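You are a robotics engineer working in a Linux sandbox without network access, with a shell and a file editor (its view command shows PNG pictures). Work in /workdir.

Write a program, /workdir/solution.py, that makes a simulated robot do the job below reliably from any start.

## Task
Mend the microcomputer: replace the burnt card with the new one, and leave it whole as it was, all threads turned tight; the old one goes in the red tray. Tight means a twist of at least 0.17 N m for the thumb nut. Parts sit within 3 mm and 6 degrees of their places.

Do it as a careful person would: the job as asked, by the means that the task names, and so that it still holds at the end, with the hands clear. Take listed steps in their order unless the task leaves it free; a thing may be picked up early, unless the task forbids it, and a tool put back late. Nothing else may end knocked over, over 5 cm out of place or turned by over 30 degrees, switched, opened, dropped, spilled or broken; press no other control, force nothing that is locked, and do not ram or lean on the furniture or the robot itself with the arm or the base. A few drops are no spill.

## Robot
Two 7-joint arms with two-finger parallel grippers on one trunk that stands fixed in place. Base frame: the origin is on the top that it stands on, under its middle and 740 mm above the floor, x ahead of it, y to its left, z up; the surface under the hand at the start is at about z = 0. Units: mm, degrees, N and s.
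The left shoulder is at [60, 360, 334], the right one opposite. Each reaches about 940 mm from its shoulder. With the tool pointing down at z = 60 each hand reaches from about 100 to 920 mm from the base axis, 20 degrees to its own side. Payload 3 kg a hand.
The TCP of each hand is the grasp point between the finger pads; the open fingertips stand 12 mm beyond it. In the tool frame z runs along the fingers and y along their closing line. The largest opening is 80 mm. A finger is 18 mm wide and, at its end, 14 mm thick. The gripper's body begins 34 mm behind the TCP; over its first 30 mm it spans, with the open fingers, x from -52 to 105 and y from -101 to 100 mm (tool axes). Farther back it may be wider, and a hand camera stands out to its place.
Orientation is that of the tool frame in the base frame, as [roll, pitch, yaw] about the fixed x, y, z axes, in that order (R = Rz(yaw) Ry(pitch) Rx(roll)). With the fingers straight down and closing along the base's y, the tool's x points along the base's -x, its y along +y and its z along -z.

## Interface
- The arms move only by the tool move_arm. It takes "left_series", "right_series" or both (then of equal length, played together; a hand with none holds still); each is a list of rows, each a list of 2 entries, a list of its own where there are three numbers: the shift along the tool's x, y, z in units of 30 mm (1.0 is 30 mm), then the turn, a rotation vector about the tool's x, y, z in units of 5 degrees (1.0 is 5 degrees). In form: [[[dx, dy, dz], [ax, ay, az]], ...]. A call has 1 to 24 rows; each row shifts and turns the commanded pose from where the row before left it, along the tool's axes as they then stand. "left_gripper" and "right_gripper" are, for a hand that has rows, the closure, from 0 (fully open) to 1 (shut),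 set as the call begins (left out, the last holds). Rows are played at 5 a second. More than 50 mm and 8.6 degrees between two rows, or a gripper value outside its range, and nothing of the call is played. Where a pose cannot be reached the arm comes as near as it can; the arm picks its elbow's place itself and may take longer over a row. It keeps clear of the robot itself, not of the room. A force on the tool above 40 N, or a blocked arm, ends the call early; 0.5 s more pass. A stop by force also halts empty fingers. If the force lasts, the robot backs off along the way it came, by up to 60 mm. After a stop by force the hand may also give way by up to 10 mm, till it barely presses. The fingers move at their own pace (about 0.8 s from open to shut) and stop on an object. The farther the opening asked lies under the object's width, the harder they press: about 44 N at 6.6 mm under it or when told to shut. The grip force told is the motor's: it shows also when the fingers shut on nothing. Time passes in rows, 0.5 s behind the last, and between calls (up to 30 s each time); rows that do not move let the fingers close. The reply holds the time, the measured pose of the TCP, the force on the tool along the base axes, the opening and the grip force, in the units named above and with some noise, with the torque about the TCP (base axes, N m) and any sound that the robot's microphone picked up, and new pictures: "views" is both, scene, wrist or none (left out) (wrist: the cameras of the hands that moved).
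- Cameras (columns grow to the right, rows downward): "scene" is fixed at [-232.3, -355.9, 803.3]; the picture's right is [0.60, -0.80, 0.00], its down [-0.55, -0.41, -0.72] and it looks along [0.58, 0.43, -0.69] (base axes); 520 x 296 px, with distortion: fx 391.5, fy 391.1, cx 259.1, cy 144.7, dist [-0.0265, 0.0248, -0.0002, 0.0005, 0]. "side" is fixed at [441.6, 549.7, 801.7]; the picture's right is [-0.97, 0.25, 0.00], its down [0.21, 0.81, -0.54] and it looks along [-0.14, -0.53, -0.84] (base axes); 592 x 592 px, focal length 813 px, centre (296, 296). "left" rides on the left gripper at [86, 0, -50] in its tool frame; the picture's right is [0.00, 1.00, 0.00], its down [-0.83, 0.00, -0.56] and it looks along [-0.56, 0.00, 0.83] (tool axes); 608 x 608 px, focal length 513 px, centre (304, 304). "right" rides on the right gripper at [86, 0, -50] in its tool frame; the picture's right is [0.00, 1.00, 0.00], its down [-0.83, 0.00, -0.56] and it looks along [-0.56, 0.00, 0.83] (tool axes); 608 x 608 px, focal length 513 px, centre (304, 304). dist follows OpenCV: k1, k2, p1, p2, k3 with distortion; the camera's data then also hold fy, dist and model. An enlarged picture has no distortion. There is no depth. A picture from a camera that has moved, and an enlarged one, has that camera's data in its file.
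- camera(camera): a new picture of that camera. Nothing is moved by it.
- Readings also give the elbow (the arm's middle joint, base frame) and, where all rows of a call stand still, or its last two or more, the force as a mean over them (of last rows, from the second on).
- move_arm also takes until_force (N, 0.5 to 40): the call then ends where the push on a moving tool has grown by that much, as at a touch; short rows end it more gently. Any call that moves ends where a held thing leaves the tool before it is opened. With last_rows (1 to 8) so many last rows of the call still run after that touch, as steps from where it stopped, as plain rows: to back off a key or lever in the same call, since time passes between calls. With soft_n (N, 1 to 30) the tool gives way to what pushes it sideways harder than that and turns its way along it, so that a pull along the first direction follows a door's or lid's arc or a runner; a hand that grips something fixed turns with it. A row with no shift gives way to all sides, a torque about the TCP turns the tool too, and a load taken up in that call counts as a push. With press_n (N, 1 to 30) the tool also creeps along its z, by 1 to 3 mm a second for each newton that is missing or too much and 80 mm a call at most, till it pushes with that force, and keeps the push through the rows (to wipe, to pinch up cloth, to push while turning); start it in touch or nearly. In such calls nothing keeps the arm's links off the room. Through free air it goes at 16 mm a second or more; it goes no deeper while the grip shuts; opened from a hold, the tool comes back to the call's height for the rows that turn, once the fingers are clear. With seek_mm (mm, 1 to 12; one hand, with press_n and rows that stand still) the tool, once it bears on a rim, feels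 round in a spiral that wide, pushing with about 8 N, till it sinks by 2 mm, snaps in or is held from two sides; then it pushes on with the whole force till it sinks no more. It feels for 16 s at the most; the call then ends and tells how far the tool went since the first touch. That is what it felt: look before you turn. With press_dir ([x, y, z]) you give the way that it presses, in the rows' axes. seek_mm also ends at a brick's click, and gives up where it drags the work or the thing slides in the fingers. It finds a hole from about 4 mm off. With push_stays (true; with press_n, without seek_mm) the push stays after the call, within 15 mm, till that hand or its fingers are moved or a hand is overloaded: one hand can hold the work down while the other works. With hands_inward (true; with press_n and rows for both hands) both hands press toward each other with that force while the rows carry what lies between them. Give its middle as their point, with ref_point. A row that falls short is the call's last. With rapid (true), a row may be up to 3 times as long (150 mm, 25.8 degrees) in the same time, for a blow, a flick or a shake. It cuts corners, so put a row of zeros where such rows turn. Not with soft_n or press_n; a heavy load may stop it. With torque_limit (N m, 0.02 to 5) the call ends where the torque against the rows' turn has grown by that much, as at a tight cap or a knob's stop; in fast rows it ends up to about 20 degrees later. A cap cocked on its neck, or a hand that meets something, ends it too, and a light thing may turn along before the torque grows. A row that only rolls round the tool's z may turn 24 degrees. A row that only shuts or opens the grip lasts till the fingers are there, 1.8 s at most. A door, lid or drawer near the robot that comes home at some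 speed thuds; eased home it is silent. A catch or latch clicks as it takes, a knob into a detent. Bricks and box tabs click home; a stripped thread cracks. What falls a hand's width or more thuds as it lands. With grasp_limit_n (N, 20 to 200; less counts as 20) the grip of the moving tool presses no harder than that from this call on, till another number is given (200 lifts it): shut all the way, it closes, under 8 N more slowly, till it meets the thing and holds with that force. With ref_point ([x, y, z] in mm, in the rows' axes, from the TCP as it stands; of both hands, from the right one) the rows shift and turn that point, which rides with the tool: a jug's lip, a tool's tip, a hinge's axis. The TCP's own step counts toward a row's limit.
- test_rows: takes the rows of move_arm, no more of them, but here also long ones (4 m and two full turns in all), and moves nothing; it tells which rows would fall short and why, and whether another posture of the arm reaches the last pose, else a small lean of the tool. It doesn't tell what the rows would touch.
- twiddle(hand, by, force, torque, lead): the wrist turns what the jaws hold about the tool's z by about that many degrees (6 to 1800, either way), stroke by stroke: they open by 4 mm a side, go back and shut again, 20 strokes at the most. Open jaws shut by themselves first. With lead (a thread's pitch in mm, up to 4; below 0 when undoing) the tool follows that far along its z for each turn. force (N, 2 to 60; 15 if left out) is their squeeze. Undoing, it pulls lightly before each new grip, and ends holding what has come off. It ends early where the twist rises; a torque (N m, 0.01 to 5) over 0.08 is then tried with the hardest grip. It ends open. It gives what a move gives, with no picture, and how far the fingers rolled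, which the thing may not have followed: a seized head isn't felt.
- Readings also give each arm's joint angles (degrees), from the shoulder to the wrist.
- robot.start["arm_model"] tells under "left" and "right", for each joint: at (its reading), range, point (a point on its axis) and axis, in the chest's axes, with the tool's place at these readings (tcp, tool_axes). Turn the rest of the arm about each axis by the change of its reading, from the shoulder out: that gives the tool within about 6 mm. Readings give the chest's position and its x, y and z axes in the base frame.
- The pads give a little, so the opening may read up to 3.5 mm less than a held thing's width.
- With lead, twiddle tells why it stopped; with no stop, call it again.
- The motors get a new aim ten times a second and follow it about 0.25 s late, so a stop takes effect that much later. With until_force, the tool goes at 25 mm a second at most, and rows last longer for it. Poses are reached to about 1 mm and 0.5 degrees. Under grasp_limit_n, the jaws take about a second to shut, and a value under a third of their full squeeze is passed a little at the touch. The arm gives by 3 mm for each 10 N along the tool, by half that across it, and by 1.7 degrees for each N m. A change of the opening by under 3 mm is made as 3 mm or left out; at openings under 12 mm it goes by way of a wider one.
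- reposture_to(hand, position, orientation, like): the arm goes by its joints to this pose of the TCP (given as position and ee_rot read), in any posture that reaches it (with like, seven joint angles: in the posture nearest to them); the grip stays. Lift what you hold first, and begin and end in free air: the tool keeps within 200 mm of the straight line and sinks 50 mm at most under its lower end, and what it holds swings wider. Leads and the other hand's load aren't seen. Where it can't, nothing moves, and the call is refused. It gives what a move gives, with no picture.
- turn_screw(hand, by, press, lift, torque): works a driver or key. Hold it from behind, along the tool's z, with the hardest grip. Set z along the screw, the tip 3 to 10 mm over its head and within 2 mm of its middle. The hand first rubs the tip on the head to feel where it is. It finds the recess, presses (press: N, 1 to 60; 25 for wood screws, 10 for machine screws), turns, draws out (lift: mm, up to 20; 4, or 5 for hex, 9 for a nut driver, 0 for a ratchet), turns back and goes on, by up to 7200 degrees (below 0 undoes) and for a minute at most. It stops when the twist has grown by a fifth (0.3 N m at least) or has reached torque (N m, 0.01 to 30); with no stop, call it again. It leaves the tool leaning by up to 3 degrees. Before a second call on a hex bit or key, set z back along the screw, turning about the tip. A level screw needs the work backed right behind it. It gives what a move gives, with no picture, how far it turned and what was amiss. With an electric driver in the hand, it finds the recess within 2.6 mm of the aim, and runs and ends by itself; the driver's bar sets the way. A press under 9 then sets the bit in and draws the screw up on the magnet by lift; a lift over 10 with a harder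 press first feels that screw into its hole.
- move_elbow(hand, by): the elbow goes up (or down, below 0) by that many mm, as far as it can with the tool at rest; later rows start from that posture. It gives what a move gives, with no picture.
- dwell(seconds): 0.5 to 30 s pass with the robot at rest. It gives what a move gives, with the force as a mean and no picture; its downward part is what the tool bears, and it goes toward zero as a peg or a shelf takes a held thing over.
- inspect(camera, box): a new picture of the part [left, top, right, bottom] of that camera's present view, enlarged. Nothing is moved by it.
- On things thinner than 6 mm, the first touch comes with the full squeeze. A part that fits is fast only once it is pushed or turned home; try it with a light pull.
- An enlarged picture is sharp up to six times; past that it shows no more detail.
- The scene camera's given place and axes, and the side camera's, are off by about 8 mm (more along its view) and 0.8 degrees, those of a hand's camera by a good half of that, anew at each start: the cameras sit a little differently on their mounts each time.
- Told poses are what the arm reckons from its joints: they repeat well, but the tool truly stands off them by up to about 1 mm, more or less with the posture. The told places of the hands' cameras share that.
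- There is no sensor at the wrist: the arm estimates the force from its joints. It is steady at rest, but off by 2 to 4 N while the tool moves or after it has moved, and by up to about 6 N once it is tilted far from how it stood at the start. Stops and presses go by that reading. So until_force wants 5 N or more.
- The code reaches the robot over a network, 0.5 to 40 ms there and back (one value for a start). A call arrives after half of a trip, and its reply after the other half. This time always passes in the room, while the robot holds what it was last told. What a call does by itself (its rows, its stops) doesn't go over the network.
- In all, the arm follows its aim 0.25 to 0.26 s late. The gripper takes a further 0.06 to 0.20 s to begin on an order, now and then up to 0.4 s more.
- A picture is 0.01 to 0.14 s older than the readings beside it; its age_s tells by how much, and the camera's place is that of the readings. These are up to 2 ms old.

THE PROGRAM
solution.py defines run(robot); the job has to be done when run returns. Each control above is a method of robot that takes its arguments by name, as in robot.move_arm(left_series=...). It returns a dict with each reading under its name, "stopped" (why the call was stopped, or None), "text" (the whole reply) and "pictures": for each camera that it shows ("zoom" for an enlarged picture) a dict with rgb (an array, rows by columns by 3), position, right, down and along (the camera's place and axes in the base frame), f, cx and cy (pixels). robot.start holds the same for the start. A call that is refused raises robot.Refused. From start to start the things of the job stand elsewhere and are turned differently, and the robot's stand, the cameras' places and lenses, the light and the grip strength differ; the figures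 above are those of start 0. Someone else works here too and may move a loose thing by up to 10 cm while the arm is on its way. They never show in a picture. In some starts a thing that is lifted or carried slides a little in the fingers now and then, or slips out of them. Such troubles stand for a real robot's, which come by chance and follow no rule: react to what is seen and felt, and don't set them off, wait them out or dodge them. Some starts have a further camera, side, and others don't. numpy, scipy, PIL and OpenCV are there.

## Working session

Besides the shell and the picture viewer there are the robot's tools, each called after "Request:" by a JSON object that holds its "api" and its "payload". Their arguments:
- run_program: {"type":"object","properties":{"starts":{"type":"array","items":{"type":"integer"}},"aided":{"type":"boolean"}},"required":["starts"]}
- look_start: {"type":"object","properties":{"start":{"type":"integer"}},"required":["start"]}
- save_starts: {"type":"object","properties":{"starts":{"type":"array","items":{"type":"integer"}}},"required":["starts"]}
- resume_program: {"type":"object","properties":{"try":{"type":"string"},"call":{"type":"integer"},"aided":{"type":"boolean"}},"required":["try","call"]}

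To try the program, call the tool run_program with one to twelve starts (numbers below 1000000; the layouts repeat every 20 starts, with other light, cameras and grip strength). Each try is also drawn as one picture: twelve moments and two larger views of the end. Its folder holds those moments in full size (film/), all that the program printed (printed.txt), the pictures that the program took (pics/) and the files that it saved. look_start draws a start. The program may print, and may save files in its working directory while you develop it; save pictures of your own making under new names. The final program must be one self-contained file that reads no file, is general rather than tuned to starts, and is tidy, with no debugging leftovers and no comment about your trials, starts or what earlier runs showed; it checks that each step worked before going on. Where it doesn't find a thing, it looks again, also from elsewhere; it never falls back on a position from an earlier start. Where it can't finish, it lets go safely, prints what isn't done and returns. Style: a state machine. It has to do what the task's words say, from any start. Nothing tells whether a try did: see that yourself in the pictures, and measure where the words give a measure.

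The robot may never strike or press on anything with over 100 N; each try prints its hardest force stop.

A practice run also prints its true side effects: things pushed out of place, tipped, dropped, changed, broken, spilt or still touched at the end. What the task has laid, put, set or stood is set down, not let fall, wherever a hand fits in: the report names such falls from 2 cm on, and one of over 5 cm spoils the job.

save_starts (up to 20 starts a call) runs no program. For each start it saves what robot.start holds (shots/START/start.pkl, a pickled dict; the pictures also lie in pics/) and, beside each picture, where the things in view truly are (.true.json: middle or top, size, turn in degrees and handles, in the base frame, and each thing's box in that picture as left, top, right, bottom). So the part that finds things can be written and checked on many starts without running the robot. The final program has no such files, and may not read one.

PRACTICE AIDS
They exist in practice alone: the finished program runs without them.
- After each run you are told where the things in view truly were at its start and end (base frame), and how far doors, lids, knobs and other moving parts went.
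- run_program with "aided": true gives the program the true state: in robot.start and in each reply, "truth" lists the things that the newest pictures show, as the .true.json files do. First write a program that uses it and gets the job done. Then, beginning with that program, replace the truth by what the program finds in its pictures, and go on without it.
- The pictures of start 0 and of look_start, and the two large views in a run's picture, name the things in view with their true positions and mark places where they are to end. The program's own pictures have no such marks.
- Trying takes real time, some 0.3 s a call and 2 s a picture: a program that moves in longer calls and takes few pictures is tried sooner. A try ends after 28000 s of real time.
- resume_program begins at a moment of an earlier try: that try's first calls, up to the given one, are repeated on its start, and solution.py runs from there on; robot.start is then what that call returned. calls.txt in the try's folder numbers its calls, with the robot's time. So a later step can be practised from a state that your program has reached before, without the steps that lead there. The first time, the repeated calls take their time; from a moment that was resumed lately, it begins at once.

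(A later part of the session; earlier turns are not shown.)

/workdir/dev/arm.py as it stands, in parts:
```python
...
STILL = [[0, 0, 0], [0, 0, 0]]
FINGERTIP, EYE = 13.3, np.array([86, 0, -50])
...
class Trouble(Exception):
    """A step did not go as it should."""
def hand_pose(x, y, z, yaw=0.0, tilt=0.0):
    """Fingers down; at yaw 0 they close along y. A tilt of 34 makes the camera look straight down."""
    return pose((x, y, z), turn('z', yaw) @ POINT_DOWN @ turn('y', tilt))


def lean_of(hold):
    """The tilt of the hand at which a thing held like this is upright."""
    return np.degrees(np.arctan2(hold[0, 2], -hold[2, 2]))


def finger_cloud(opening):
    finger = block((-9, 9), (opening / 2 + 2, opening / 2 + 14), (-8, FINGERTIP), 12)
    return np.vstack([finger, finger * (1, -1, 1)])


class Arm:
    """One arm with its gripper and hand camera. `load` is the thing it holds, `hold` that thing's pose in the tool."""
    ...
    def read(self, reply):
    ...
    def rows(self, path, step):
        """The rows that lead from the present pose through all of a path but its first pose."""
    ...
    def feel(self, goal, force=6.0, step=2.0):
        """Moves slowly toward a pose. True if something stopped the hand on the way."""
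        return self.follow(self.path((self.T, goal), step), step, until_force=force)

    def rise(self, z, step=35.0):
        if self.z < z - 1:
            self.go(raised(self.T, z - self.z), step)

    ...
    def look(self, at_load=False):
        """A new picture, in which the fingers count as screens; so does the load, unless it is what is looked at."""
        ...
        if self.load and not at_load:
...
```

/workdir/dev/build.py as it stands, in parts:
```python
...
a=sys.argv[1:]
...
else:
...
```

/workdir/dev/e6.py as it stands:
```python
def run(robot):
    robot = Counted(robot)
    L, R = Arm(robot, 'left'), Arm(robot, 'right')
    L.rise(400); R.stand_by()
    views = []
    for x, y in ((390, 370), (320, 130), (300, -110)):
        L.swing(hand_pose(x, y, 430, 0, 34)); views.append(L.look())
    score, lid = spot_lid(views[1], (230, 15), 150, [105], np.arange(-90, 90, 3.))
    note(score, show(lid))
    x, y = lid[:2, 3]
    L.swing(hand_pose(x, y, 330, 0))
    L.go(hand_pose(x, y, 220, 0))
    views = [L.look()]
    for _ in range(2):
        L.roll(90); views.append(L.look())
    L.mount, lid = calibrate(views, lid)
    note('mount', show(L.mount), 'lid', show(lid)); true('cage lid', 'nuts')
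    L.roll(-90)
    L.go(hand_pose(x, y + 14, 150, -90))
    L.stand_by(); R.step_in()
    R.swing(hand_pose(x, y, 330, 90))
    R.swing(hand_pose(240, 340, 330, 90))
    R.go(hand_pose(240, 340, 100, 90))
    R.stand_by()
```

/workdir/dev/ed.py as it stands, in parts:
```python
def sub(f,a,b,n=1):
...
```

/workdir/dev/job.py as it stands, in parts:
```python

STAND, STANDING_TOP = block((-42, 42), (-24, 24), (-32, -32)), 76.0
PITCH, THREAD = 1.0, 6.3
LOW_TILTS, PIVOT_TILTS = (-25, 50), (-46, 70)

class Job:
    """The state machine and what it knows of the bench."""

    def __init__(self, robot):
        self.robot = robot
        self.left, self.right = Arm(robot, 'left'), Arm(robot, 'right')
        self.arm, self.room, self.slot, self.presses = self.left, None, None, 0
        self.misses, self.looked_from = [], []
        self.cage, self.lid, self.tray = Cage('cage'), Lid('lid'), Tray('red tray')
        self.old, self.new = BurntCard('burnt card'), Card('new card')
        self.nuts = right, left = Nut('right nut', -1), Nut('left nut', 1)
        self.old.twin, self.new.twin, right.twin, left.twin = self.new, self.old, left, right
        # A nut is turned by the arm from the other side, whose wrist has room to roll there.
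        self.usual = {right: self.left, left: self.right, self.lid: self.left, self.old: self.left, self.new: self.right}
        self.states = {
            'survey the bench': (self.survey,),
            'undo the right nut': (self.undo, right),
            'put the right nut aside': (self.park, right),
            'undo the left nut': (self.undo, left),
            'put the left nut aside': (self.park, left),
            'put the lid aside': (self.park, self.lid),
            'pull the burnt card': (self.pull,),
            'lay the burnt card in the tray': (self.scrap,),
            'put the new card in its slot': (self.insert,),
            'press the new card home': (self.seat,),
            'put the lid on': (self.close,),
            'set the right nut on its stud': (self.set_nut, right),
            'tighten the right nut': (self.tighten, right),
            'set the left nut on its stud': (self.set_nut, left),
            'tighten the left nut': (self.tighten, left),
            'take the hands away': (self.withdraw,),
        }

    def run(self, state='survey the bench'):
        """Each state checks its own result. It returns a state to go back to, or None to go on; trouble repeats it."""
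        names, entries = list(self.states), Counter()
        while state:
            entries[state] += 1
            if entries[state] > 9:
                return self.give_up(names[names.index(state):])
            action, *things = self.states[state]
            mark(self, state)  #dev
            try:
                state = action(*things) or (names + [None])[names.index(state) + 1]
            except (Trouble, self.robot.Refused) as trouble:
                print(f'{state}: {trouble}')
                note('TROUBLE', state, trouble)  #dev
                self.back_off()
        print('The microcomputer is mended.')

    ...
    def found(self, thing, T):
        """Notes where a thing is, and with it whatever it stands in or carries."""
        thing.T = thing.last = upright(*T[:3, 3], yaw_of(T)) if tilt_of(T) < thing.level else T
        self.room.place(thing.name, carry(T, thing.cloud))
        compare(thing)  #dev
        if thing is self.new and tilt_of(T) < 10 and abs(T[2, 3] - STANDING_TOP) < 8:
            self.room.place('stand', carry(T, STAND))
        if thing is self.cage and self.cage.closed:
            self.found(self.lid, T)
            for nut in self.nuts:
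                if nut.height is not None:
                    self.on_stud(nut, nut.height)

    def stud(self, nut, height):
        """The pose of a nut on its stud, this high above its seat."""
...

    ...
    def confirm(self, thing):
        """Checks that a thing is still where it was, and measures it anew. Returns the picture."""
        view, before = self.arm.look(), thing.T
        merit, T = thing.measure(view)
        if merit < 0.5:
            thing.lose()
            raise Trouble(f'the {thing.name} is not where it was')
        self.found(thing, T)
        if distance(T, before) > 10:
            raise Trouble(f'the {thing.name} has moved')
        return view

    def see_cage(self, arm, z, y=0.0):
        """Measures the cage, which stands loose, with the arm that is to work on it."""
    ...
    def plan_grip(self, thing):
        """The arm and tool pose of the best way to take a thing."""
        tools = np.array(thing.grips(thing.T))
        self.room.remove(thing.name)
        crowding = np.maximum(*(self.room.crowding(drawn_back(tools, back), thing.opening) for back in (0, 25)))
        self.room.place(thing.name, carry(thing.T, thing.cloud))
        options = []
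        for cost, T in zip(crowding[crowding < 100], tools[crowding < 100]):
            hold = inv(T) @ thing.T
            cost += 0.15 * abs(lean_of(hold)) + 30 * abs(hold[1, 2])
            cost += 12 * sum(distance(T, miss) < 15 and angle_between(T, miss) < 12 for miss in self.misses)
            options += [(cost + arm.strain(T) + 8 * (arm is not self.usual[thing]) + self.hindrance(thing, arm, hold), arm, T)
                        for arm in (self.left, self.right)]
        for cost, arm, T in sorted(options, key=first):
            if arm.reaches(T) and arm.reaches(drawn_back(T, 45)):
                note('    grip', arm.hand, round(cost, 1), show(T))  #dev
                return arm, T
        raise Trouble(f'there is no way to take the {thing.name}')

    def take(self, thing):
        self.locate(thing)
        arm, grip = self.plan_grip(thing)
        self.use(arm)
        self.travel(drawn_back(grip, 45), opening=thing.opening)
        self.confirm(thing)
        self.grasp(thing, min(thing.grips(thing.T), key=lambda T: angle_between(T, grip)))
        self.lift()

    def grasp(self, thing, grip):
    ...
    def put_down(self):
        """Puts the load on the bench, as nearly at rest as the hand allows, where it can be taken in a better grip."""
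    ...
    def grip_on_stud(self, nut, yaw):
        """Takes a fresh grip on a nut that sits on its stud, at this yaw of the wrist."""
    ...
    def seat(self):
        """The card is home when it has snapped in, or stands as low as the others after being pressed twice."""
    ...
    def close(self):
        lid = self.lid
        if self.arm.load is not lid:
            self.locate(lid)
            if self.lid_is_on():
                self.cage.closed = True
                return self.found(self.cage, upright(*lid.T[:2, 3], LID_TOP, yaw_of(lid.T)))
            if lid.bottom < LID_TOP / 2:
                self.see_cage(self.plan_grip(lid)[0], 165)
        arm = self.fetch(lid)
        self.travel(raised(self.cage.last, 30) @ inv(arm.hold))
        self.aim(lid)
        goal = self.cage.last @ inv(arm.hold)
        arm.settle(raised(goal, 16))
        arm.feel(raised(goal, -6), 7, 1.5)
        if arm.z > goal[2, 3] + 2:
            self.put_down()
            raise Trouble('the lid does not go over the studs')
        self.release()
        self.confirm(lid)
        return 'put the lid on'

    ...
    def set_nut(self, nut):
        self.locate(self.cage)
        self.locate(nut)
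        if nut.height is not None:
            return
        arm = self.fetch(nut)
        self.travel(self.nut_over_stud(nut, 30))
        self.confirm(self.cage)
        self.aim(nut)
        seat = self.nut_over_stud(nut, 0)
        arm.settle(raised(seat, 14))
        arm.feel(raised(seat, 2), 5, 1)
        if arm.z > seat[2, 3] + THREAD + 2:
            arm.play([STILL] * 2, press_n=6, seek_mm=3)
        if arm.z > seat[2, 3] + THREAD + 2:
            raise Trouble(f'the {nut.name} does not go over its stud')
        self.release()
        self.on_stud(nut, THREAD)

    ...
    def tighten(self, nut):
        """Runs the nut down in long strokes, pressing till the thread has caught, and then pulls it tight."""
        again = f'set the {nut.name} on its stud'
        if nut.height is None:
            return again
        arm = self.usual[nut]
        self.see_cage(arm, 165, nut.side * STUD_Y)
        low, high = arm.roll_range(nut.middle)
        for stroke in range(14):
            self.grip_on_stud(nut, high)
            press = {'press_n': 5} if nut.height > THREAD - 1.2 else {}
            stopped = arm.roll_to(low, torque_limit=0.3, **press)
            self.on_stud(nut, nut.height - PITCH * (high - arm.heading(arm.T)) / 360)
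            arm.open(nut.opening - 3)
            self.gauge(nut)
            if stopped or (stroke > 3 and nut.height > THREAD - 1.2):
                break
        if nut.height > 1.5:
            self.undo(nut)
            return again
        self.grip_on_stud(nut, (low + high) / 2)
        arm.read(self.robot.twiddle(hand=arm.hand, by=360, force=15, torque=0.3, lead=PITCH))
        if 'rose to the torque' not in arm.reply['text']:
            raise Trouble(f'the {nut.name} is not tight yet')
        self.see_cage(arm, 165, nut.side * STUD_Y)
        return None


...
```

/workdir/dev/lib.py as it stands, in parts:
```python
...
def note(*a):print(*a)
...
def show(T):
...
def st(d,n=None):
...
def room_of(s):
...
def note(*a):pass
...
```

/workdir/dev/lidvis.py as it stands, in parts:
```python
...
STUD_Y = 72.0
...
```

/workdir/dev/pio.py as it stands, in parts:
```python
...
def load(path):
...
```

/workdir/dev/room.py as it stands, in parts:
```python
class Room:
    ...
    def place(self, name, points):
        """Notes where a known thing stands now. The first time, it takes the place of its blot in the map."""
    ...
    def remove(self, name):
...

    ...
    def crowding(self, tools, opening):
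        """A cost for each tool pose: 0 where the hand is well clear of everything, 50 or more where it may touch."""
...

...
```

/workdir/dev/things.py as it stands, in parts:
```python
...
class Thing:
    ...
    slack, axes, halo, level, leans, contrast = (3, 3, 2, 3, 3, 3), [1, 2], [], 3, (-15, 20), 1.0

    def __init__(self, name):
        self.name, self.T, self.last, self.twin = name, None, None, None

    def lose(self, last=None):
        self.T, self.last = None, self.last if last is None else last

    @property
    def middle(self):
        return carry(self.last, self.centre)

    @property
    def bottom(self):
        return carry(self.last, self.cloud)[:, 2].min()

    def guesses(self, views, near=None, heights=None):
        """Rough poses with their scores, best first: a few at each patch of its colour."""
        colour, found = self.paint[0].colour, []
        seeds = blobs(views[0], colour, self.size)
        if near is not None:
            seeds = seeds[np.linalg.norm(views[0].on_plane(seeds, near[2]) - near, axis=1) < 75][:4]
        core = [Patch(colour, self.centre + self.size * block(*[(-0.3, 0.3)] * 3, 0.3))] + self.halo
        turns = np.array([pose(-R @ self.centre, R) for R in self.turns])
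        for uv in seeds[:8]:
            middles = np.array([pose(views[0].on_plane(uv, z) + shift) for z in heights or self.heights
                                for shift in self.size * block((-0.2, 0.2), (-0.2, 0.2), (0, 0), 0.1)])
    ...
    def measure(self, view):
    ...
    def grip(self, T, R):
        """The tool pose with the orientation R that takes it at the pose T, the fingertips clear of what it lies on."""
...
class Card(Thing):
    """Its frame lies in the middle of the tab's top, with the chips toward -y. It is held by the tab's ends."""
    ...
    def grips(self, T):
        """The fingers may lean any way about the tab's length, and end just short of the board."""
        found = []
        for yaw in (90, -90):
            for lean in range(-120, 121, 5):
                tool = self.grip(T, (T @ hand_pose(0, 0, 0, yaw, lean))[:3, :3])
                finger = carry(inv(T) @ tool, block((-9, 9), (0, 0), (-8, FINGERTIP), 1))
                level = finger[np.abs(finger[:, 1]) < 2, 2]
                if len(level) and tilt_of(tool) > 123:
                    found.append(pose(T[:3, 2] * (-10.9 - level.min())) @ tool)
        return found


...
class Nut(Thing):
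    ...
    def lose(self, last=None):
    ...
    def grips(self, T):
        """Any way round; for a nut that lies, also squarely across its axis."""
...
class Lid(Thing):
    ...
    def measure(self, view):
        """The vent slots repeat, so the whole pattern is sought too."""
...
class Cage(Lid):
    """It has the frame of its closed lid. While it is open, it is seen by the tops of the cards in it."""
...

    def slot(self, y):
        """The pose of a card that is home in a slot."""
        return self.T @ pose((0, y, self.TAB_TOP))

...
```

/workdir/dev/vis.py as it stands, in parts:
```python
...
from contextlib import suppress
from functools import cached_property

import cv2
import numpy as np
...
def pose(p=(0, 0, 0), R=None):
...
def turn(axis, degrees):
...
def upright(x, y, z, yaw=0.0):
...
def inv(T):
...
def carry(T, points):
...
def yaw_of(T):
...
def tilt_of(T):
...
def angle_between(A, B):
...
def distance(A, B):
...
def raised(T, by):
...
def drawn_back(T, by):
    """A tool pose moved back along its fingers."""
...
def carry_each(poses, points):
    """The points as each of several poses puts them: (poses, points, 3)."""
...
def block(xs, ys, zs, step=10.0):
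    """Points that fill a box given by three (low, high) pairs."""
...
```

```bash
cd /workdir/dev; cat ed.py; ./py <<'EOF'
from ed import sub
sub('things.py','''        """The fingers may lean any way about the tab's length, and end just short of the board."""
        found = []
        for yaw in (90, -90):
            for lean in range(-120, 121, 5):
                tool = self.grip(T, (T @ hand_pose(0, 0, 0, yaw, lean))[:3, :3])
                finger = carry(inv(T) @ tool, block((-9, 9), (0, 0), (-8, FINGERTIP), 1))
                level = finger[np.abs(finger[:, 1]) < 2, 2]
                if len(level) and tilt_of(tool) > 123:
                    found.append(pose(T[:3, 2] * (-10.9 - level.min())) @ tool)
        return found
''','''        """The fingers may lean any way about the tab's length or stand to one side, and end just short of the board."""
        found = []
        for side, yaw, lean in product((0, 3.5, -3.5, 7, -7), (90, -90), range(-120, 121, 5)):
            tool = self.grip(T @ pose((0, side, 0)), (T @ hand_pose(0, 0, 0, yaw, lean))[:3, :3])
            finger = carry(inv(T) @ tool, block((-9, 9), (0, 0), (-8, FINGERTIP), 1))
            level = finger[np.abs(finger[:, 1]) < 2, 2]
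            if len(level) > 20 and tilt_of(tool) > 123:
                found.append(pose(T[:3, 2] * (-10.9 - level.min())) @ tool)
        return found
''')
sub('vis.py','from functools import cached_property\n','from functools import cached_property\nfrom itertools import product\n')
sub('things.py','''    def slot(self, y):
        """The pose of a card''','''    @property
    def pillars(self):
        """Its floor, end walls, studs, rails, guides and cards."""
        found = [(0, 0, 54, 82, -85)]
        for s in (-1, 1):
            found += [(0, s * STUD_Y, 43, 7, -3), (0, s * STUD_Y, 3, 3, 12), (s * 40, 0, 2, 65, -35)]
            found += [(s * 36.5, y, 3.5, 5, -25) for y in self.SLOTS]
        return found + [(0, y, *size) for y in self.filled for size in ((18, 4.5, self.TAB_TOP), (35, 1, self.TAB_TOP - 12))]

    def slot(self, y):
        """The pose of a card''')
sub('arm.py','''def finger_cloud(opening):
    finger = block((-9, 9), (opening / 2 + 2, opening / 2 + 14), (-8, FINGERTIP), 12)
    return np.vstack([finger, finger * (1, -1, 1)])
''','''def finger_cloud(opening, step=12):
    finger = block((-9, 9), (opening / 2 + 2, opening / 2 + 14), (-8, FINGERTIP), step)
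    return np.vstack([finger, finger * (1, -1, 1)])


def rubbing(tools, opening, pillars):
    """For each tool pose, how much the fingers meet some pillars (x, y, half length, half width, top) on their way in."""
    fingers = np.vstack([finger_cloud(opening, 3), block((-9, 9), (-opening / 2, opening / 2), (11, FINGERTIP), 3)])
    fingers = np.vstack([fingers[np.abs(fingers[:, 1]) > opening / 2 - 8], finger_cloud(opening, 6) - (0, 0, 24)])
    x, y, z = np.moveaxis(carry_each(tools, fingers), -1, 0)
    gaps = np.min([np.max([np.abs(x - u) - length, np.abs(y - v) - width, z - top], 0) for u, v, length, width, top in pillars], 0)
    return np.sqrt(np.sum(np.maximum(2 - gaps, 0), 1))
''')
EOF
./py <<'EOF'
from lib import *
d='018_start71'
s=st(d,239); C=s['things']['cage']['T']
cage=Cage('cage'); cage.T=C; cage.filled=s['things']['cage']['filled']
card=Card('new card'); T=pose((284.69,74.11,58.41),Rot.from_euler('xyz',(32.65,-.12,-4.82),degrees=True).as_matrix())
t=time.time(); tools=np.array(card.grips(T)); print(len(tools),time.time()-t)
r=rubbing(inv(C)@tools,52,cage.pillars); print(time.time()-t)
room=room_of(s); room.remove('new card'); cr=np.maximum(*(room.crowding(drawn_back(tools,b),52) for b in (0,25)))
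for k in np.argsort(r+cr/5)[:24]:
    off=(carry(inv(T)@tools[k],(0,0,card.depth))-card.handle)[1]
    print('%.1f %.0f off %.1f lean %.0f'%(r[k],cr[k],off,lean_of(inv(tools[k])@T)),show(tools[k]))
# slot grips
T=cage.slot(14); tools=np.array(card.grips(T)); r=rubbing(inv(C)@tools,52,cage.pillars)
print([(round(lean_of(inv(a)@T)),round(b,1)) for a,b in zip(tools[:23],r)])
T=upright(0,0,4.5)@pose(R=turn('x',86)); tools=card.grips(T); print(len(tools),[(round(lean_of(inv(a)@T)),round(a[2,3],1)) for a in tools[:200:3]])
EOF
```

```text
def sub(f,a,b,n=1):
    s=open(f).read(); assert s.count(a)>=1,(f,a); assert n==0 or s.count(a)==n,(f,a,s.count(a)); open(f,'w').write(s.replace(a,b))
202 0.09725785255432129
0.16505193710327148
3.6 60 off 3.5 lean 65 [285.75 86.82 62.46 | -179.86 -32.35 -94.90]
3.8 60 off 3.5 lean 70 [285.78 87.15 62.60 | -179.85 -37.35 -94.91]
4.9 56 off 3.5 lean 75 [285.76 86.89 63.51 | -179.84 -42.35 -94.93]
6.0 56 off 3.5 lean 80 [285.73 86.55 64.40 | -179.82 -47.35 -94.95]
3.6 70 off 3.5 lean -65 [285.75 86.82 62.46 | 179.86 32.35 85.10]
3.8 70 off 3.5 lean -70 [285.78 87.15 62.60 | 179.85 37.35 85.09]
3.9 70 off 3.5 lean -55 [285.64 85.51 62.83 | 179.87 22.35 85.13]
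3.9 70 off 3.5 lean 55 [285.64 85.51 62.83 | -179.87 -22.35 -94.87]
4.2 70 off 3.5 lean -60 [285.68 85.96 63.04 | 179.86 27.35 85.12]
4.2 70 off 3.5 lean 60 [285.68 85.96 63.04 | -179.86 -27.35 -94.88]
4.4 70 off 3.5 lean -50 [285.56 84.58 63.26 | 179.87 17.35 85.14]
4.4 70 off 3.5 lean 50 [285.56 84.58 63.26 | -179.87 -17.35 -94.86]
7.0 56 off 3.5 lean 85 [285.69 86.16 65.24 | -179.80 -52.35 -94.98]
13.5 56 off -0.0 lean 85 [285.45 83.27 63.28 | -179.80 -52.35 -94.98]
14.7 56 off -0.0 lean 80 [285.39 82.56 64.17 | -179.82 -47.35 -94.95]
15.7 60 off -0.0 lean 75 [285.33 81.88 64.87 | -179.84 -42.35 -94.93]
16.6 60 off 0.0 lean 70 [285.27 81.18 65.46 | -179.85 -37.35 -94.91]
16.6 70 off -0.0 lean -55 [285.17 79.93 65.08 | 179.87 22.35 85.13]
16.6 70 off -0.0 lean 55 [285.17 79.93 65.08 | -179.87 -22.35 -94.87]
17.5 70 off -0.0 lean -65 [285.21 80.47 65.92 | 179.86 32.35 85.10]
17.5 70 off -0.0 lean 65 [285.21 80.47 65.92 | -179.86 -32.35 -94.90]
18.3 70 off -0.0 lean -60 [285.15 79.76 66.25 | 179.86 27.35 85.12]
18.3 70 off -0.0 lean 60 [285.15 79.76 66.25 | -179.86 -27.35 -94.88]
0.0 170 off 7.0 lean 35 [285.73 86.53 62.99 | -179.88 -2.35 -94.82]
[(-55, np.float64(0.0)), (-50, np.float64(0.0)), (-45, np.float64(0.0)), (-40, np.float64(0.0)), (-35, np.float64(0.0)), (-30, np.float64(0.0)), (-25, np.float64(0.0)), (-20, np.float64(0.0)), (-15, np.float64(0.0)), (-10, np.float64(0.0)), (-5, np.float64(0.0)), (0, np.float64(0.0)), (5, np.float64(0.0)), (10, np.float64(0.0)), (15, np.float64(0.0)), (20, np.float64(0.0)), (25, np.float64(0.0)), (30, np.float64(0.0)), (35, np.float64(0.0)), (40, np.float64(0.0)), (45, np.float64(0.0)), (50, np.float64(0.0)), (55, np.float64(0.0))]
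124 [(30, np.float64(14.8)), (45, np.float64(15.9)), (60, np.float64(16.1)), (75, np.float64(15.3)), (90, np.float64(14.7)), (105, np.float64(16.0)), (120, np.float64(16.6)), (-110, np.float64(16.3)), (-95, np.float64(15.1)), (-80, np.float64(14.7)), (-65, np.float64(16.0)), (-50, np.float64(16.1)), (-35, np.float64(15.3)), (80, np.float64(18.1)), (95, np.float64(18.5)), (-85, np.float64(18.3)), (30, np.float64(11.5)), (45, np.float64(12.7)), (60, np.float64(12.9)), (75, np.float64(11.8)), (90, np.float64(11.3)), (105, np.float64(12.6)), (120, np.float64(13.2)), (-110, np.float64(12.9)), (-95, np.float64(11.6)), (-80, np.float64(11.2)), (-65, np.float64(12.7)), (-50, np.float64(12.9)), (-35, np.float64(12.0)), (35, np.float64(8.7)), (50, np.float64(9.6)), (65, np.float64(9.1)), (80, np.float64(7.7)), (95, np.float64(8.1)), (110, np.float64(9.5)), (-120, np.float64(9.9)), (-105, np.float64(9.2)), (-90, np.float64(7.8)), (-75, np.float64(8.2)), (-60, np.float64(9.4)), (-45, np.float64(9.4)), (-30, np.float64(8.2))]
```

```bash
cd /workdir/dev; ./py <<'EOF'
from ed import sub
sub('things.py',"if len(level) > 20 and tilt_of(tool) > 123:","if len(level) > 20 and tilt_of(tool) > 123 and side * T[2, 1] > -2:")
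sub('arm.py','''def finger_cloud(opening, step=12):
    finger = block((-9, 9), (opening / 2 + 2, opening / 2 + 14), (-8, FINGERTIP), step)''','''def finger_cloud(opening):
    finger = block((-9, 9), (opening / 2 + 2, opening / 2 + 14), (-8, FINGERTIP), 12)''')
sub('arm.py','''    fingers = np.vstack([finger_cloud(opening, 3), block((-9, 9), (-opening / 2, opening / 2), (11, FINGERTIP), 3)])
    fingers = np.vstack([fingers[np.abs(fingers[:, 1]) > opening / 2 - 8], finger_cloud(opening, 6) - (0, 0, 24)])
    x, y, z = np.moveaxis(carry_each(tools, fingers), -1, 0)
''','''    swept = block((-9, 9), (opening / 2 - 6, opening / 2 + 14), (-20, FINGERTIP), 3)
    x, y, z = np.moveaxis(carry_each(tools, np.vstack([swept, swept * (1, -1, 1)])), -1, 0)
''')
sub('job.py','''STAND, STANDING_TOP = block((-42, 42), (-24, 24), (-32, -32)), 76.0
''','''STAND, STANDING_TOP = block((-42, 42), (-24, 24), (-32, -32)), 76.0
STAND_PILLARS = [(0, 0, 44, 22, -66), (-36.5, 0, 3.5, 5, -32), (36.5, 0, 3.5, 5, -32)]
''')
sub('job.py','''    """The state machine and what it knows of the bench."""
''','''    """The state machine and what it knows of the bench."""
    PATIENCE = 12
''')
sub('job.py','if entries[state] > 9:','if entries[state] > self.PATIENCE:')
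sub('job.py','''        self.arm, self.room, self.slot, self.presses = self.left, None, None, 0
        self.misses, self.looked_from = [], []
''','''        self.arm, self.room, self.stand, self.slot, self.presses = self.left, None, None, None, 0
        self.misses, self.doubts, self.looked_from = [], [], []
''')
sub('job.py','''            self.room.place('stand', carry(T, STAND))
''','''            self.stand = upright(*T[:2, 3], STANDING_TOP, yaw_of(T))
            self.room.place('stand', carry(self.stand, STAND))
''')
sub('job.py','''        """Checks that a thing is still where it was, and measures it anew. Returns the picture."""
        view, before = self.arm.look(), thing.T
        merit, T = thing.measure(view)
        if merit < 0.5:
            thing.lose()
''','''        """Checks that a thing is still where it was, and measures it anew. Returns the picture.

        A thing that was doubted in a place and then found there again is merely hidden from here.
        """
        view, before = self.arm.look(), thing.T
        merit, T = thing.measure(view)
        if merit < 0.5:
            if any(distance(before, doubt) < 3 for doubt in self.doubts):
                return view
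            self.doubts.append(before)
            thing.lose()
''')
sub('job.py','''        options = []
        for cost, T in zip(crowding[crowding < 100], tools[crowding < 100]):
            hold = inv(T) @ thing.T
            cost += 0.15 * abs(lean_of(hold)) + 30 * abs(hold[1, 2])
''','''        options, costs = [], crowding + sum(3 * rubbing(inv(T) @ tools, thing.opening, pillars) for T, pillars in
                                            ((self.cage.last, self.cage.pillars), (self.stand, STAND_PILLARS)) if T is not None)
        for cost, T in zip(costs[crowding < 100], tools[crowding < 100]):
            hold = inv(T) @ thing.T
            aside = carry(inv(hold), (0, 0, thing.depth))[1]
            cost += 0.15 * abs(lean_of(hold)) + 30 * abs(hold[1, 2]) + 2 * abs(aside)
''')
sub('job.py','''        self.confirm(thing)
        self.grasp(thing, min(thing.grips(thing.T), key=lambda T: angle_between(T, grip)))
''','''        before = thing.middle
        self.confirm(thing)
        grip = pose(thing.middle - before) @ grip
        self.grasp(thing, min(thing.grips(thing.T), key=lambda T: angle_between(T, grip) + distance(T, grip)))
''')
sub('job.py','''        for stroke in range(14):
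            self.grip_on_stud(nut, high)''','''        stalls = 0
        for _ in range(20):
            self.grip_on_stud(nut, high)''')
sub('job.py','''            if stopped or (stroke > 3 and nut.height > THREAD - 1.2):
                break
''','''            stalls = stalls + 1 if stopped or nut.height > THREAD - 1.2 else 0
            if stalls > 4 or (stopped and nut.height < 1.5):
                break
''')
sub('job.py','''        arm.read(self.robot.twiddle(hand=arm.hand, by=360, force=15, torque=0.3, lead=PITCH))
        if 'rose to the torque' not in arm.reply['text']:
            raise Trouble(f'the {nut.name} is not tight yet')
''','''        for _ in range(2):
            arm.read(self.robot.twiddle(hand=arm.hand, by=720, force=15, torque=0.3, lead=PITCH))
            if 'rose to the torque' not in arm.reply['text']:
                raise Trouble(f'the {nut.name} is not tight yet')
''')
sub('job.py','''        arm.feel(raised(goal, -6), 7, 1.5)
        if arm.z > goal[2, 3] + 2:
            self.put_down()
''','''        if not arm.ease_on(raised(goal, -6), 7, 1.5, within=8):
            self.put_down()
''')
sub('job.py','''        arm.feel(raised(seat, 2), 5, 1)
        if arm.z > seat[2, 3] + THREAD + 2:
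            arm.play([STILL] * 2, press_n=6, seek_mm=3)
        if arm.z > seat[2, 3] + THREAD + 2:
''','''        if not arm.ease_on(raised(seat, 2), 5, 1, within=THREAD):
''')
sub('arm.py','''    def rise(self, z, step=35.0):''','''    def ease_on(self, goal, force, step, within):
        """Lowers a load with a hole, feeling round if it bears on the stud. True if it ends this near to the pose."""
        self.feel(goal, force, step)
        if self.z > goal[2, 3] + within:
            self.play([STILL] * 2, press_n=6, seek_mm=3)
        return self.z <= goal[2, 3] + within

    def rise(self, z, step=35.0):''')
EOF
cat > h_cards.py <<'EOF'
def hook(job):
    rng = np.random.default_rng(int(abs(job.robot.start['left_position'][0] * 10) + job.robot.start['pictures']['left']['rgb'].sum() % 9973) if 'pictures' in job.robot.start else 1)
    left = {'new card': 4, 'burnt card': 2}
    Job.PATIENCE = 25
    for k in list(job.states)[list(job.states).index('put the lid on'):-1]: del job.states[k]
    plain = Arm.play
    import sys
    def play(self, rows, opening=None, **options):
        f = sys._getframe(1); names = []
        while f: names.append(f.f_code.co_name); f = f.f_back
        names = [n for n in names if n not in ('play', 'follow', 'go_along', 'go')]
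        if self.load and left.get(self.load.name) and len(rows) > 2 and names[0] == 'travel' and names[1] in ('insert', 'scrap'):
            T, near = self.T, []
            for k, (s, r) in enumerate(rows):
                T = T @ pose(30 * np.array(s), Rot.from_rotvec(5 * np.array(r), degrees=True).as_matrix())
                p = carry(inv(job.cage.last) @ T @ self.hold, (0, 0, -35))
                if abs(p[0]) < 85 and abs(p[1]) < 125: near.append(k + 1)
            if near:
                left[self.load.name] -= 1
                k = int(rng.choice(near))
                stopped = plain(self, rows[:k], opening, **options)
                if stopped: return stopped
                note('SABOTAGE', self.load.name, show(self.T @ self.hold), 'in cage', show(inv(job.cage.last) @ self.T @ self.hold))
                plain(self, [STILL], self.width + 6)
                plain(self, [STILL], 0)
        return plain(self, rows, opening, **options)
    Arm.play = play
EOF
python build.py h_cards.py
```

```text
1979 lines
```

Request:
{"api": "run_program", "payload": {"starts": [71,73,74,75,76,77,78,79,80,82,87,89], "aided": true}}

```text
start 71: the program ran to its end; ended at 470 s after 267 calls; force stops 0; side effects: cage burnt was dropped, not set down; picture: runs/019_start71/film.png
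truly, at the start (base frame, mm): cage lid middle [280.0, -10.0, 115.0], turned -90.0 degrees; processor card middle [280.0, 32.0, 66.0], turned -90.0 degrees; new card middle [308.0, 138.0, 41.0], turned -113.0 degrees; program card middle [280.0, -24.0, 66.0], turned -90.0 degrees; serial card middle [280.0, -52.0, 66.0], turned -90.0 degrees; thumb nut middle [280.0, 62.0, 114.0], turned -90.0 degrees; thumb nut middle [280.0, -82.0, 114.0], turned -90.0 degrees; burnt card middle [280.0, 4.0, 66.0], turned -90.0 degrees; red tray top [307.0, -196.0, 4.0], turned 97.0 degrees; leaflet middle [549.0, -6.0, 133.0], turned -102.0 degrees; leaflet middle [640.0, -520.0, 133.0], turned -90.0 degrees; white rig board middle [423.0, -360.0, 11.0], turned -88.0 degrees; red rig board middle [333.0, -360.0, 11.0], turned -93.0 degrees; rig base middle [355.0, -520.0, 48.0], turned -90.0 degrees; card stand middle [309.0, 138.0, 22.0], turned -113.0 degrees; red tray middle [307.0, -196.0, 13.0], turned -83.0 degrees
truly, at the end (base frame, mm): cage lid middle [404.0, 275.0, 13.0], turned -120.0 degrees; processor card middle [281.0, 29.0, 66.0], turned -87.0 degrees; new card middle [308.0, 138.0, 41.0], turned -113.0 degrees; program card middle [284.0, -27.0, 66.0], turned -87.0 degrees; serial card middle [401.0, -39.0, 5.0], turned -84.0 degrees; thumb nut middle [147.0, 100.0, 9.0], turned -89.0 degrees; thumb nut middle [163.0, -124.0, 9.0], turned -43.0 degrees; burnt card middle [376.0, -115.0, 16.0], turned -167.0 degrees; red tray top [306.0, -196.0, 4.0], turned 96.0 degrees; card cage middle [283.0, -13.0, 58.0], turned -87.0 degrees; red tray middle [306.0, -196.0, 13.0], turned -84.0 degrees; leaflet middle [550.0, -6.0, 133.0], turned -102.0 degrees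; nylon spacer middle [261.0, -307.0, 8.0], turned -90.0 degrees; card stand middle [309.0, 138.0, 22.0], turned -113.0 degrees; nylon spacer middle [257.0, -350.0, 8.0], turned -90.0 degrees; red rig board middle [333.0, -360.0, 11.0], turned -93.0 degrees
put the left nut aside: the left nut slipped out of the fingers
put the left nut aside: the left nut slipped out of the fingers
lay the burnt card in the tray: the burnt card slipped out of the fingers
lay the burnt card in the tray: the burnt card slipped out of the fingers
CRASH ValueError('matmul: Input operand 1 has a mismatch in its core dimension 0, with gufunc signature (n?,k),(k,m?)->(n?,m?) (size 4 is different from 0)')

start 73: the program ran to its end; ended at 1228 s after 635 calls; force stops 0; side effects: none; picture: runs/019_start73/film.png
truly, at the start (base frame, mm): cage lid middle [280.0, 40.0, 115.0], turned -90.0 degrees; processor card middle [280.0, 82.0, 66.0], turned -90.0 degrees; new card middle [292.0, 207.0, 41.0], turned -72.0 degrees; program card middle [280.0, 26.0, 66.0], turned -90.0 degrees; serial card middle [280.0, -2.0, 66.0], turned -90.0 degrees; thumb nut middle [280.0, 112.0, 114.0], turned -90.0 degrees; thumb nut middle [280.0, -32.0, 114.0], turned -90.0 degrees; burnt card middle [280.0, 54.0, 66.0], turned -90.0 degrees; red tray top [332.0, -161.0, 4.0], turned 86.0 degrees; leaflet middle [577.0, 145.0, 133.0], turned -71.0 degrees; white rig board middle [423.0, -310.0, 11.0], turned -88.0 degrees; leaflet middle [640.0, -470.0, 133.0], turned -90.0 degrees; red tray middle [332.0, -161.0, 13.0], turned -94.0 degrees; red rig board middle [333.0, -310.0, 11.0], turned -93.0 degrees; card stand middle [292.0, 207.0, 22.0], turned -72.0 degrees;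 nylon spacer middle [261.0, -257.0, 8.0], turned -90.0 degrees
truly, at the end (base frame, mm): cage lid middle [180.0, -109.0, 13.0], turned -74.0 degrees; processor card middle [279.0, 82.0, 66.0], turned -90.0 degrees; new card middle [304.0, 153.0, 16.0], turned -89.0 degrees; program card middle [279.0, 26.0, 66.0], turned -90.0 degrees; serial card middle [279.0, -2.0, 66.0], turned -90.0 degrees; thumb nut middle [404.0, 20.0, 9.0], turned -105.0 degrees; thumb nut middle [437.0, -59.0, 9.0], turned -29.0 degrees; burnt card middle [334.0, -156.0, 9.0], turned 81.0 degrees; red tray top [333.0, -162.0, 4.0], turned 86.0 degrees; black cartridge middle [270.0, -926.0, 9.0], turned -84.0 degrees; white kit box left side middle [158.0, -1082.0, 2.0], turned to 0.0 degrees (shut 90.0, open 0.0); white kit box left front ear middle [60.0, -1082.0, 2.0], turned to -0.0 degrees (shut 90.0, open 0.0); pink chip case middle [267.0, -1004.0, 10.0], turned -95.0 degrees; white kit box left back ear middle [253.0, -1082.0, 2.0], turned to 0.0 degrees (shut 90.0, open 0.0)
truly, parts that move: white kit box left side turns from 90 (shut) to 0 (open) degrees: 0 at the start, 0 to 0 on the way, 0 at the end; white kit box left front ear turns from 90 (shut) to 0 (open) degrees: -0 at the start, -0 to -0 on the way, -0 at the end; white kit box left back ear turns from 90 (shut) to 0 (open) degrees: 0 at the start, 0 to 0 on the way, 0 at the end
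lay the burnt card in the tray: the burnt card slipped out of the fingers
put the new card in its slot: the new card slipped out of the fingers
put the new card in its slot: the fingers missed the new card
put the new card in its slot: the fingers missed the new card
put the new card in its slot: the fingers missed the new card
put the new card in its slot: the fingers missed the new card
put the new card in its slot: the fingers missed the new card
put the new card in its slot: the new card is not where it was
put the new card in its slot: the fingers missed the new card
put the new card in its slot: the fingers missed the new card
put the new card in its slot: the fingers missed the new card
put the new card in its slot: the fingers missed the new card
put the new card in its slot: the fingers missed the new card
put the new card in its slot: the fingers missed the new card
put the new card in its slot: the fingers missed the new card
put the new card in its slot: the fingers missed the new card
put the new card in its slot: the fingers missed the new card
put the new card in its slot: the fingers missed the new card
put the new card in its slot: the fingers missed the new card
put the new card in its slot: the fingers missed the new card
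put the new card in its slot: the fingers missed the new card
put the new card in its slot: the fingers missed the new card
put the new card in its slot: the fingers missed the new card
put the new card in its slot: the fingers missed the new card
put the new card in its slot: the fingers missed the new card
put the new card in its slot: the fingers missed the new card
Not done: put the new card in its slot; press the new card home; take the hands away

start 74: the program ran to its end; ended at 884 s after 484 calls; force stops 2, the hardest at 40 N; side effects: none; picture: runs/019_start74/film.png
truly, at the start (base frame, mm): cage lid middle [230.0, -10.0, 115.0], turned -90.0 degrees; processor card middle [230.0, 32.0, 66.0], turned -90.0 degrees; new card middle [145.0, 135.0, 41.0], turned -127.0 degrees; program card middle [230.0, -24.0, 66.0], turned -90.0 degrees; serial card middle [230.0, -52.0, 66.0], turned -90.0 degrees; thumb nut middle [230.0, 62.0, 114.0], turned -90.0 degrees; thumb nut middle [230.0, -82.0, 114.0], turned -90.0 degrees; burnt card middle [230.0, 4.0, 66.0], turned -90.0 degrees; red tray top [290.0, -223.0, 4.0], turned 96.0 degrees; leaflet middle [544.0, -53.0, 133.0], turned -77.0 degrees; leaflet middle [590.0, -520.0, 133.0], turned -90.0 degrees; white rig board middle [373.0, -360.0, 11.0], turned -88.0 degrees; red rig board middle [283.0, -360.0, 11.0], turned -93.0 degrees; red tray middle [290.0, -223.0, 13.0], turned -84.0 degrees
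truly, at the end (base frame, mm): cage lid middle [420.0, 276.0, 13.0], turned -75.0 degrees; processor card middle [228.0, 33.0, 66.0], turned -89.0 degrees; new card middle [170.0, 82.0, 46.0], turned -43.0 degrees; program card middle [229.0, -23.0, 66.0], turned -89.0 degrees; serial card middle [229.0, -51.0, 66.0], turned -89.0 degrees; thumb nut middle [260.0, 147.0, 9.0], turned -50.0 degrees; thumb nut middle [389.0, -124.0, 9.0], turned -20.0 degrees; burnt card middle [278.0, -229.0, 9.0], turned 95.0 degrees; red tray top [280.0, -244.0, 4.0], turned 95.0 degrees; black cartridge middle [220.0, -976.0, 9.0], turned -84.0 degrees; pink chip case middle [217.0, -1054.0, 10.0], turned -95.0 degrees; white kit box left side middle [108.0, -1132.0, 2.0], turned to 0.0 degrees (shut 90.0, open 0.0); white kit box left back ear middle [203.0, -1132.0, 2.0], turned to 0.0 degrees (shut 90.0, open 0.0); white kit box left front ear middle [10.0, -1132.0, 2.0], turned to -0.0 degrees (shut 90.0, open 0.0)
truly, parts that move: white kit box left side turns from 90 (shut) to 0 (open) degrees: 0 at the start, 0 to 0 on the way, 0 at the end; white kit box left back ear turns from 90 (shut) to 0 (open) degrees: 0 at the start, 0 to 0 on the way, 0 at the end; white kit box left front ear turns from 90 (shut) to 0 (open) degrees: -0 at the start, -0 to -0 on the way, -0 at the end
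card in the tray: the fingers missed the burnt card
lay the burnt card in the tray: the fingers missed the burnt card
lay the burnt card in the tray: the fingers missed the burnt card
lay the burnt card in the tray: something was in the way of the left hand
lay the burnt card in the tray: the left hand did not get where it was sent
lay the burnt card in the tray: something was in the way of the left hand
lay the burnt card in the tray: the fingers missed the burnt card
lay the burnt card in the tray: the fingers missed the burnt card
lay the burnt card in the tray: the fingers missed the burnt card
lay the burnt card in the tray: the fingers missed the burnt card
lay the burnt card in the tray: the red tray is not where it was
put the new card in its slot: the new card slipped out of the fingers
put the new card in its slot: there is no way to take the new card
put the new card in its slot: there is no way to take the new card
put the new card in its slot: there is no way to take the new card
put the new card in its slot: there is no way to take the new card
put the new card in its slot: there is no way to take the new card
put the new card in its slot: there is no way to take the new card
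put the new card in its slot: there is no way to take the new card
put the new card in its slot: there is no way to take the new card
put the new card in its slot: there is no way to take the new card
put the new card in its slot: there is no way to take the new card
put the new card in its slot: there is no way to take the new card
put the new card in its slot: there is no way to take the new card
put the new card in its slot: there is no way to take the new card
put the new card in its slot: there is no way to take the new card
put the new card in its slot: there is no way to take the new card
put the new card in its slot: there is no way to take the new card
put the new card in its slot: there is no way to take the new card
put the new card in its slot: there is no way to take the new card
put the new card in its slot: there is no way to take the new card
put the new card in its slot: there is no way to take the new card
put the new card in its slot: there is no way to take the new card
put the new card in its slot: there is no way to take the new card
put the new card in its slot: there is no way to take the new card
put the new card in its slot: there is no way to take the new card
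Not done: put the new card in its slot; press the new card home; take the hands away

start 75: the program ran to its end; ended at 579 s after 254 calls; force stops 0; side effects: cage burnt was dropped, not set down; picture: runs/019_start75/film.png
truly, at the start (base frame, mm): cage lid middle [180.0, -10.0, 115.0], turned -90.0 degrees; processor card middle [180.0, 32.0, 66.0], turned -90.0 degrees; new card middle [128.0, 171.0, 41.0], turned -86.0 degrees; program card middle [180.0, -24.0, 66.0], turned -90.0 degrees; serial card middle [180.0, -52.0, 66.0], turned -90.0 degrees; thumb nut middle [180.0, 62.0, 114.0], turned -90.0 degrees; thumb nut middle [180.0, -82.0, 114.0], turned -90.0 degrees; burnt card middle [180.0, 4.0, 66.0], turned -90.0 degrees; red tray top [140.0, -199.0, 4.0], turned 114.0 degrees; white rig board middle [323.0, -360.0, 11.0], turned -88.0 degrees; leaflet middle [540.0, -520.0, 133.0], turned -90.0 degrees; leaflet middle [417.0, -26.0, 133.0], turned -72.0 degrees; red rig board middle [233.0, -360.0, 11.0], turned -93.0 degrees; nylon spacer middle [161.0, -307.0, 8.0], turned -90.0 degrees; nylon spacer middle [157.0, -350.0, 8.0], turned -90.0 degrees; rig base middle [255.0, -520.0, 48.0], turned -90.0 degrees
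truly, at the end (base frame, mm): cage lid middle [420.0, 338.0, 13.0], turned -75.0 degrees; processor card middle [181.0, 32.0, 66.0], turned -90.0 degrees; new card middle [128.0, 171.0, 41.0], turned -86.0 degrees; program card middle [181.0, -24.0, 66.0], turned -90.0 degrees; serial card middle [181.0, -52.0, 66.0], turned -90.0 degrees; thumb nut middle [212.0, 165.0, 9.0], turned -60.0 degrees; thumb nut middle [276.0, -140.0, 9.0], turned -34.0 degrees; burnt card middle [92.0, -48.0, 15.0], turned -9.0 degrees; red tray top [140.0, -199.0, 4.0], turned 114.0 degrees; black cartridge middle [170.0, -976.0, 9.0], turned -84.0 degrees; pink chip case middle [167.0, -1054.0, 10.0], turned -95.0 degrees; white kit box left back ear middle [153.0, -1132.0, 2.0], turned to 0.0 degrees (shut 90.0, open 0.0); white kit box left side middle [58.0, -1132.0, 2.0], turned to 0.0 degrees (shut 90.0, open 0.0)
truly, parts that move: white kit box left back ear turns from 90 (shut) to 0 (open) degrees: 0 at the start, 0 to 0 on the way, 0 at the end; white kit box left side turns from 90 (shut) to 0 (open) degrees: 0 at the start, 0 to 0 on the way, 0 at the end
pull the burnt card: the left hand did not get where it was sent
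pull the burnt card: the left hand did not get where it was sent
pull the burnt card: the left hand did not get where it was sent
pull the burnt card: the left hand did not get where it was sent
pull the burnt card: the left hand did not get where it was sent
pull the burnt card: the left hand did not get where it was sent
lay the burnt card in the tray: the burnt card slipped out of the fingers
lay the burnt card in the tray: there is no way to take the burnt card
lay the burnt card in the tray: there is no way to take the burnt card
lay the burnt card in the tray: there is no way to take the burnt card
lay the burnt card in the tray: there is no way to take the burnt card
lay the burnt card in the tray: there is no way to take the burnt card
lay the burnt card in the tray: there is no way to take the burnt card
lay the burnt card in the tray: there is no way to take the burnt card
lay the burnt card in the tray: there is no way to take the burnt card
lay the burnt card in the tray: there is no way to take the burnt card
lay the burnt card in the tray: there is no way to take the burnt card
lay the burnt card in the tray: there is no way to take the burnt card
lay the burnt card in the tray: there is no way to take the burnt card
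lay the burnt card in the tray: there is no way to take the burnt card
lay the burnt card in the tray: there is no way to take the burnt card
lay the burnt card in the tray: there is no way to take the burnt card
lay the burnt card in the tray: there is no way to take the burnt card
lay the burnt card in the tray: there is no way to take the burnt card
lay the burnt card in the tray: there is no way to take the burnt card
lay the burnt card in the tray: there is no way to take the burnt card
lay the burnt card in the tray: there is no way to take the burnt card
lay the burnt card in the tray: there is no way to take the burnt card
lay the burnt card in the tray: there is no way to take the burnt card
lay the burnt card in the tray: there is no way to take the burnt card
lay the burnt card in the tray: there is no way to take the burnt card
Not done: lay the burnt card in the tray; put the new card in its slot; press the new card home; take the hands away

start 76: the program ran to its end; ended at 407 s after 219 calls; force stops 0; side effects: none; picture: runs/019_start76/film.png
truly, at the start (base frame, mm): cage lid middle [280.0, 90.0, 115.0], turned -90.0 degrees; processor card middle [280.0, 132.0, 66.0], turned -90.0 degrees; new card middle [152.0, 185.0, 41.0], turned -81.0 degrees; program card middle [280.0, 76.0, 66.0], turned -90.0 degrees; serial card middle [280.0, 48.0, 66.0], turned -90.0 degrees; thumb nut middle [280.0, 162.0, 114.0], turned -90.0 degrees; thumb nut middle [280.0, 18.0, 114.0], turned -90.0 degrees; burnt card middle [280.0, 104.0, 66.0], turned -90.0 degrees; red tray top [326.0, -106.0, 4.0], turned 92.0 degrees; leaflet middle [574.0, 127.0, 133.0], turned -108.0 degrees; leaflet middle [640.0, -420.0, 133.0], turned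 -90.0 degrees; white rig board middle [423.0, -260.0, 11.0], turned -88.0 degrees
truly, at the end (base frame, mm): cage lid middle [404.0, 292.0, 13.0], turned -75.0 degrees; processor card middle [279.0, 133.0, 66.0], turned -89.0 degrees; new card middle [152.0, 185.0, 41.0], turned -81.0 degrees; program card middle [280.0, 77.0, 66.0], turned -89.0 degrees; serial card middle [281.0, 49.0, 66.0], turned -89.0 degrees; thumb nut middle [324.0, 245.0, 9.0], turned -46.0 degrees; thumb nut middle [196.0, -59.0, 9.0], turned -122.0 degrees; burnt card middle [378.0, -4.0, 5.0], turned 81.0 degrees; red tray top [327.0, -114.0, 4.0], turned 92.0 degrees; white kit box left side middle [159.0, -1032.0, 2.0], turned to 0.0 degrees (shut 90.0, open 0.0); white kit box left front ear middle [61.0, -1032.0, 2.0], turned to -0.0 degrees (shut 90.0, open 0.0); pink chip case middle [267.0, -954.0, 10.0], turned -95.0 degrees; black cartridge middle [270.0, -876.0, 9.0], turned -84.0 degrees; white kit box left back ear middle [254.0, -1032.0, 2.0], turned to 0.0 degrees (shut 90.0, open 0.0); white kit box middle [159.0, -1140.0, 2.0], turned -90.0 degrees; white kit box front wall middle [63.0, -1140.0, 2.0], turned to -0.0 degrees (shut 90.0, open 0.0)
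truly, parts that move: white kit box left side turns from 90 (shut) to 0 (open) degrees: 0 at the start, 0 to 0 on the way, 0 at the end; white kit box left front ear turns from 90 (shut) to 0 (open) degrees: -0 at the start, -0 to -0 on the way, -0 at the end; white kit box left back ear turns from 90 (shut) to 0 (open) degrees: 0 at the start, 0 to 0 on the way, 0 at the end; white kit box front wall turns from 90 (shut) to 0 (open) degrees: -0 at the start, -0 to -0 on the way, -0 at the end
lay the burnt card in the tray: the burnt card slipped out of the fingers
lay the burnt card in the tray: the burnt card slipped out of the fingers
lay the burnt card in the tray: there is no way to take the burnt card
lay the burnt card in the tray: there is no way to take the burnt card
lay the burnt card in the tray: there is no way to take the burnt card
lay the burnt card in the tray: there is no way to take the burnt card
lay the burnt card in the tray: there is no way to take the burnt card
lay the burnt card in the tray: there is no way to take the burnt card
lay the burnt card in the tray: there is no way to take the burnt card
lay the burnt card in the tray: there is no way to take the burnt card
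lay the burnt card in the tray: there is no way to take the burnt card
lay the burnt card in the tray: there is no way to take the burnt card
lay the burnt card in the tray: there is no way to take the burnt card
lay the burnt card in the tray: there is no way to take the burnt card
lay the burnt card in the tray: there is no way to take the burnt card
lay the burnt card in the tray: there is no way to take the burnt card
lay the burnt card in the tray: there is no way to take the burnt card
lay the burnt card in the tray: there is no way to take the burnt card
lay the burnt card in the tray: there is no way to take the burnt card
lay the burnt card in the tray: there is no way to take the burnt card
lay the burnt card in the tray: there is no way to take the burnt card
lay the burnt card in the tray: there is no way to take the burnt card
lay the burnt card in the tray: there is no way to take the burnt card
lay the burnt card in the tray: there is no way to take the burnt card
lay the burnt card in the tray: there is no way to take the burnt card
Not done: lay the burnt card in the tray; put the new card in its slot; press the new card home; take the hands away

start 77: the program ran to its end; ended at 934 s after 522 calls; force stops 0; side effects: cage burnt was dropped, not set down; picture: runs/019_start77/film.png
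truly, at the start (base frame, mm): cage lid middle [230.0, 40.0, 115.0], turned -90.0 degrees; processor card middle [230.0, 82.0, 66.0], turned -90.0 degrees; new card middle [313.0, 207.0, 41.0], turned -126.0 degrees; program card middle [230.0, 26.0, 66.0], turned -90.0 degrees; serial card middle [230.0, -2.0, 66.0], turned -90.0 degrees; thumb nut middle [230.0, 112.0, 114.0], turned -90.0 degrees; thumb nut middle [230.0, -32.0, 114.0], turned -90.0 degrees; burnt card middle [230.0, 54.0, 66.0], turned -90.0 degrees; red tray top [305.0, -158.0, 4.0], turned 111.0 degrees; leaflet middle [553.0, 69.0, 133.0], turned -94.0 degrees; leaflet middle [590.0, -470.0, 133.0], turned -90.0 degrees; white rig board middle [373.0, -310.0, 11.0], turned -88.0 degrees; card stand middle [313.0, 207.0, 22.0], turned -126.0 degrees; red tray middle [305.0, -158.0, 13.0], turned -69.0 degrees; red rig board middle [283.0, -310.0, 11.0], turned -93.0 degrees
truly, at the end (base frame, mm): cage lid middle [388.0, 373.0, 13.0], turned -105.0 degrees; processor card middle [229.0, 82.0, 66.0], turned -90.0 degrees; new card middle [313.0, 207.0, 41.0], turned -126.0 degrees; program card middle [230.0, 26.0, 66.0], turned -90.0 degrees; serial card middle [230.0, -2.0, 66.0], turned -90.0 degrees; thumb nut middle [357.0, 101.0, 9.0], turned -43.0 degrees; thumb nut middle [389.0, -60.0, 9.0], turned -24.0 degrees; burnt card middle [235.0, -86.0, 5.0], turned 146.0 degrees; red tray top [301.0, -164.0, 4.0], turned 111.0 degrees; black cartridge middle [220.0, -926.0, 9.0], turned -84.0 degrees; pink chip case middle [217.0, -1004.0, 10.0], turned -95.0 degrees; white kit box left side middle [109.0, -1082.0, 2.0], turned to 0.0 degrees (shut 90.0, open 0.0); white kit box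 left back ear middle [204.0, -1082.0, 2.0], turned to 0.0 degrees (shut 90.0, open 0.0); white kit box left front ear middle [11.0, -1082.0, 2.0], turned to -0.0 degrees (shut 90.0, open 0.0)
truly, parts that move: white kit box left side turns from 90 (shut) to 0 (open) degrees: 0 at the start, 0 to 0 on the way, 0 at the end; white kit box left back ear turns from 90 (shut) to 0 (open) degrees: 0 at the start, 0 to 0 on the way, 0 at the end; white kit box left front ear turns from 90 (shut) to 0 (open) degrees: -0 at the start, -0 to -0 on the way, -0 at the end
lay the burnt card in the tray: the burnt card slipped out of the fingers
lay the burnt card in the tray: the burnt card slipped out of the fingers
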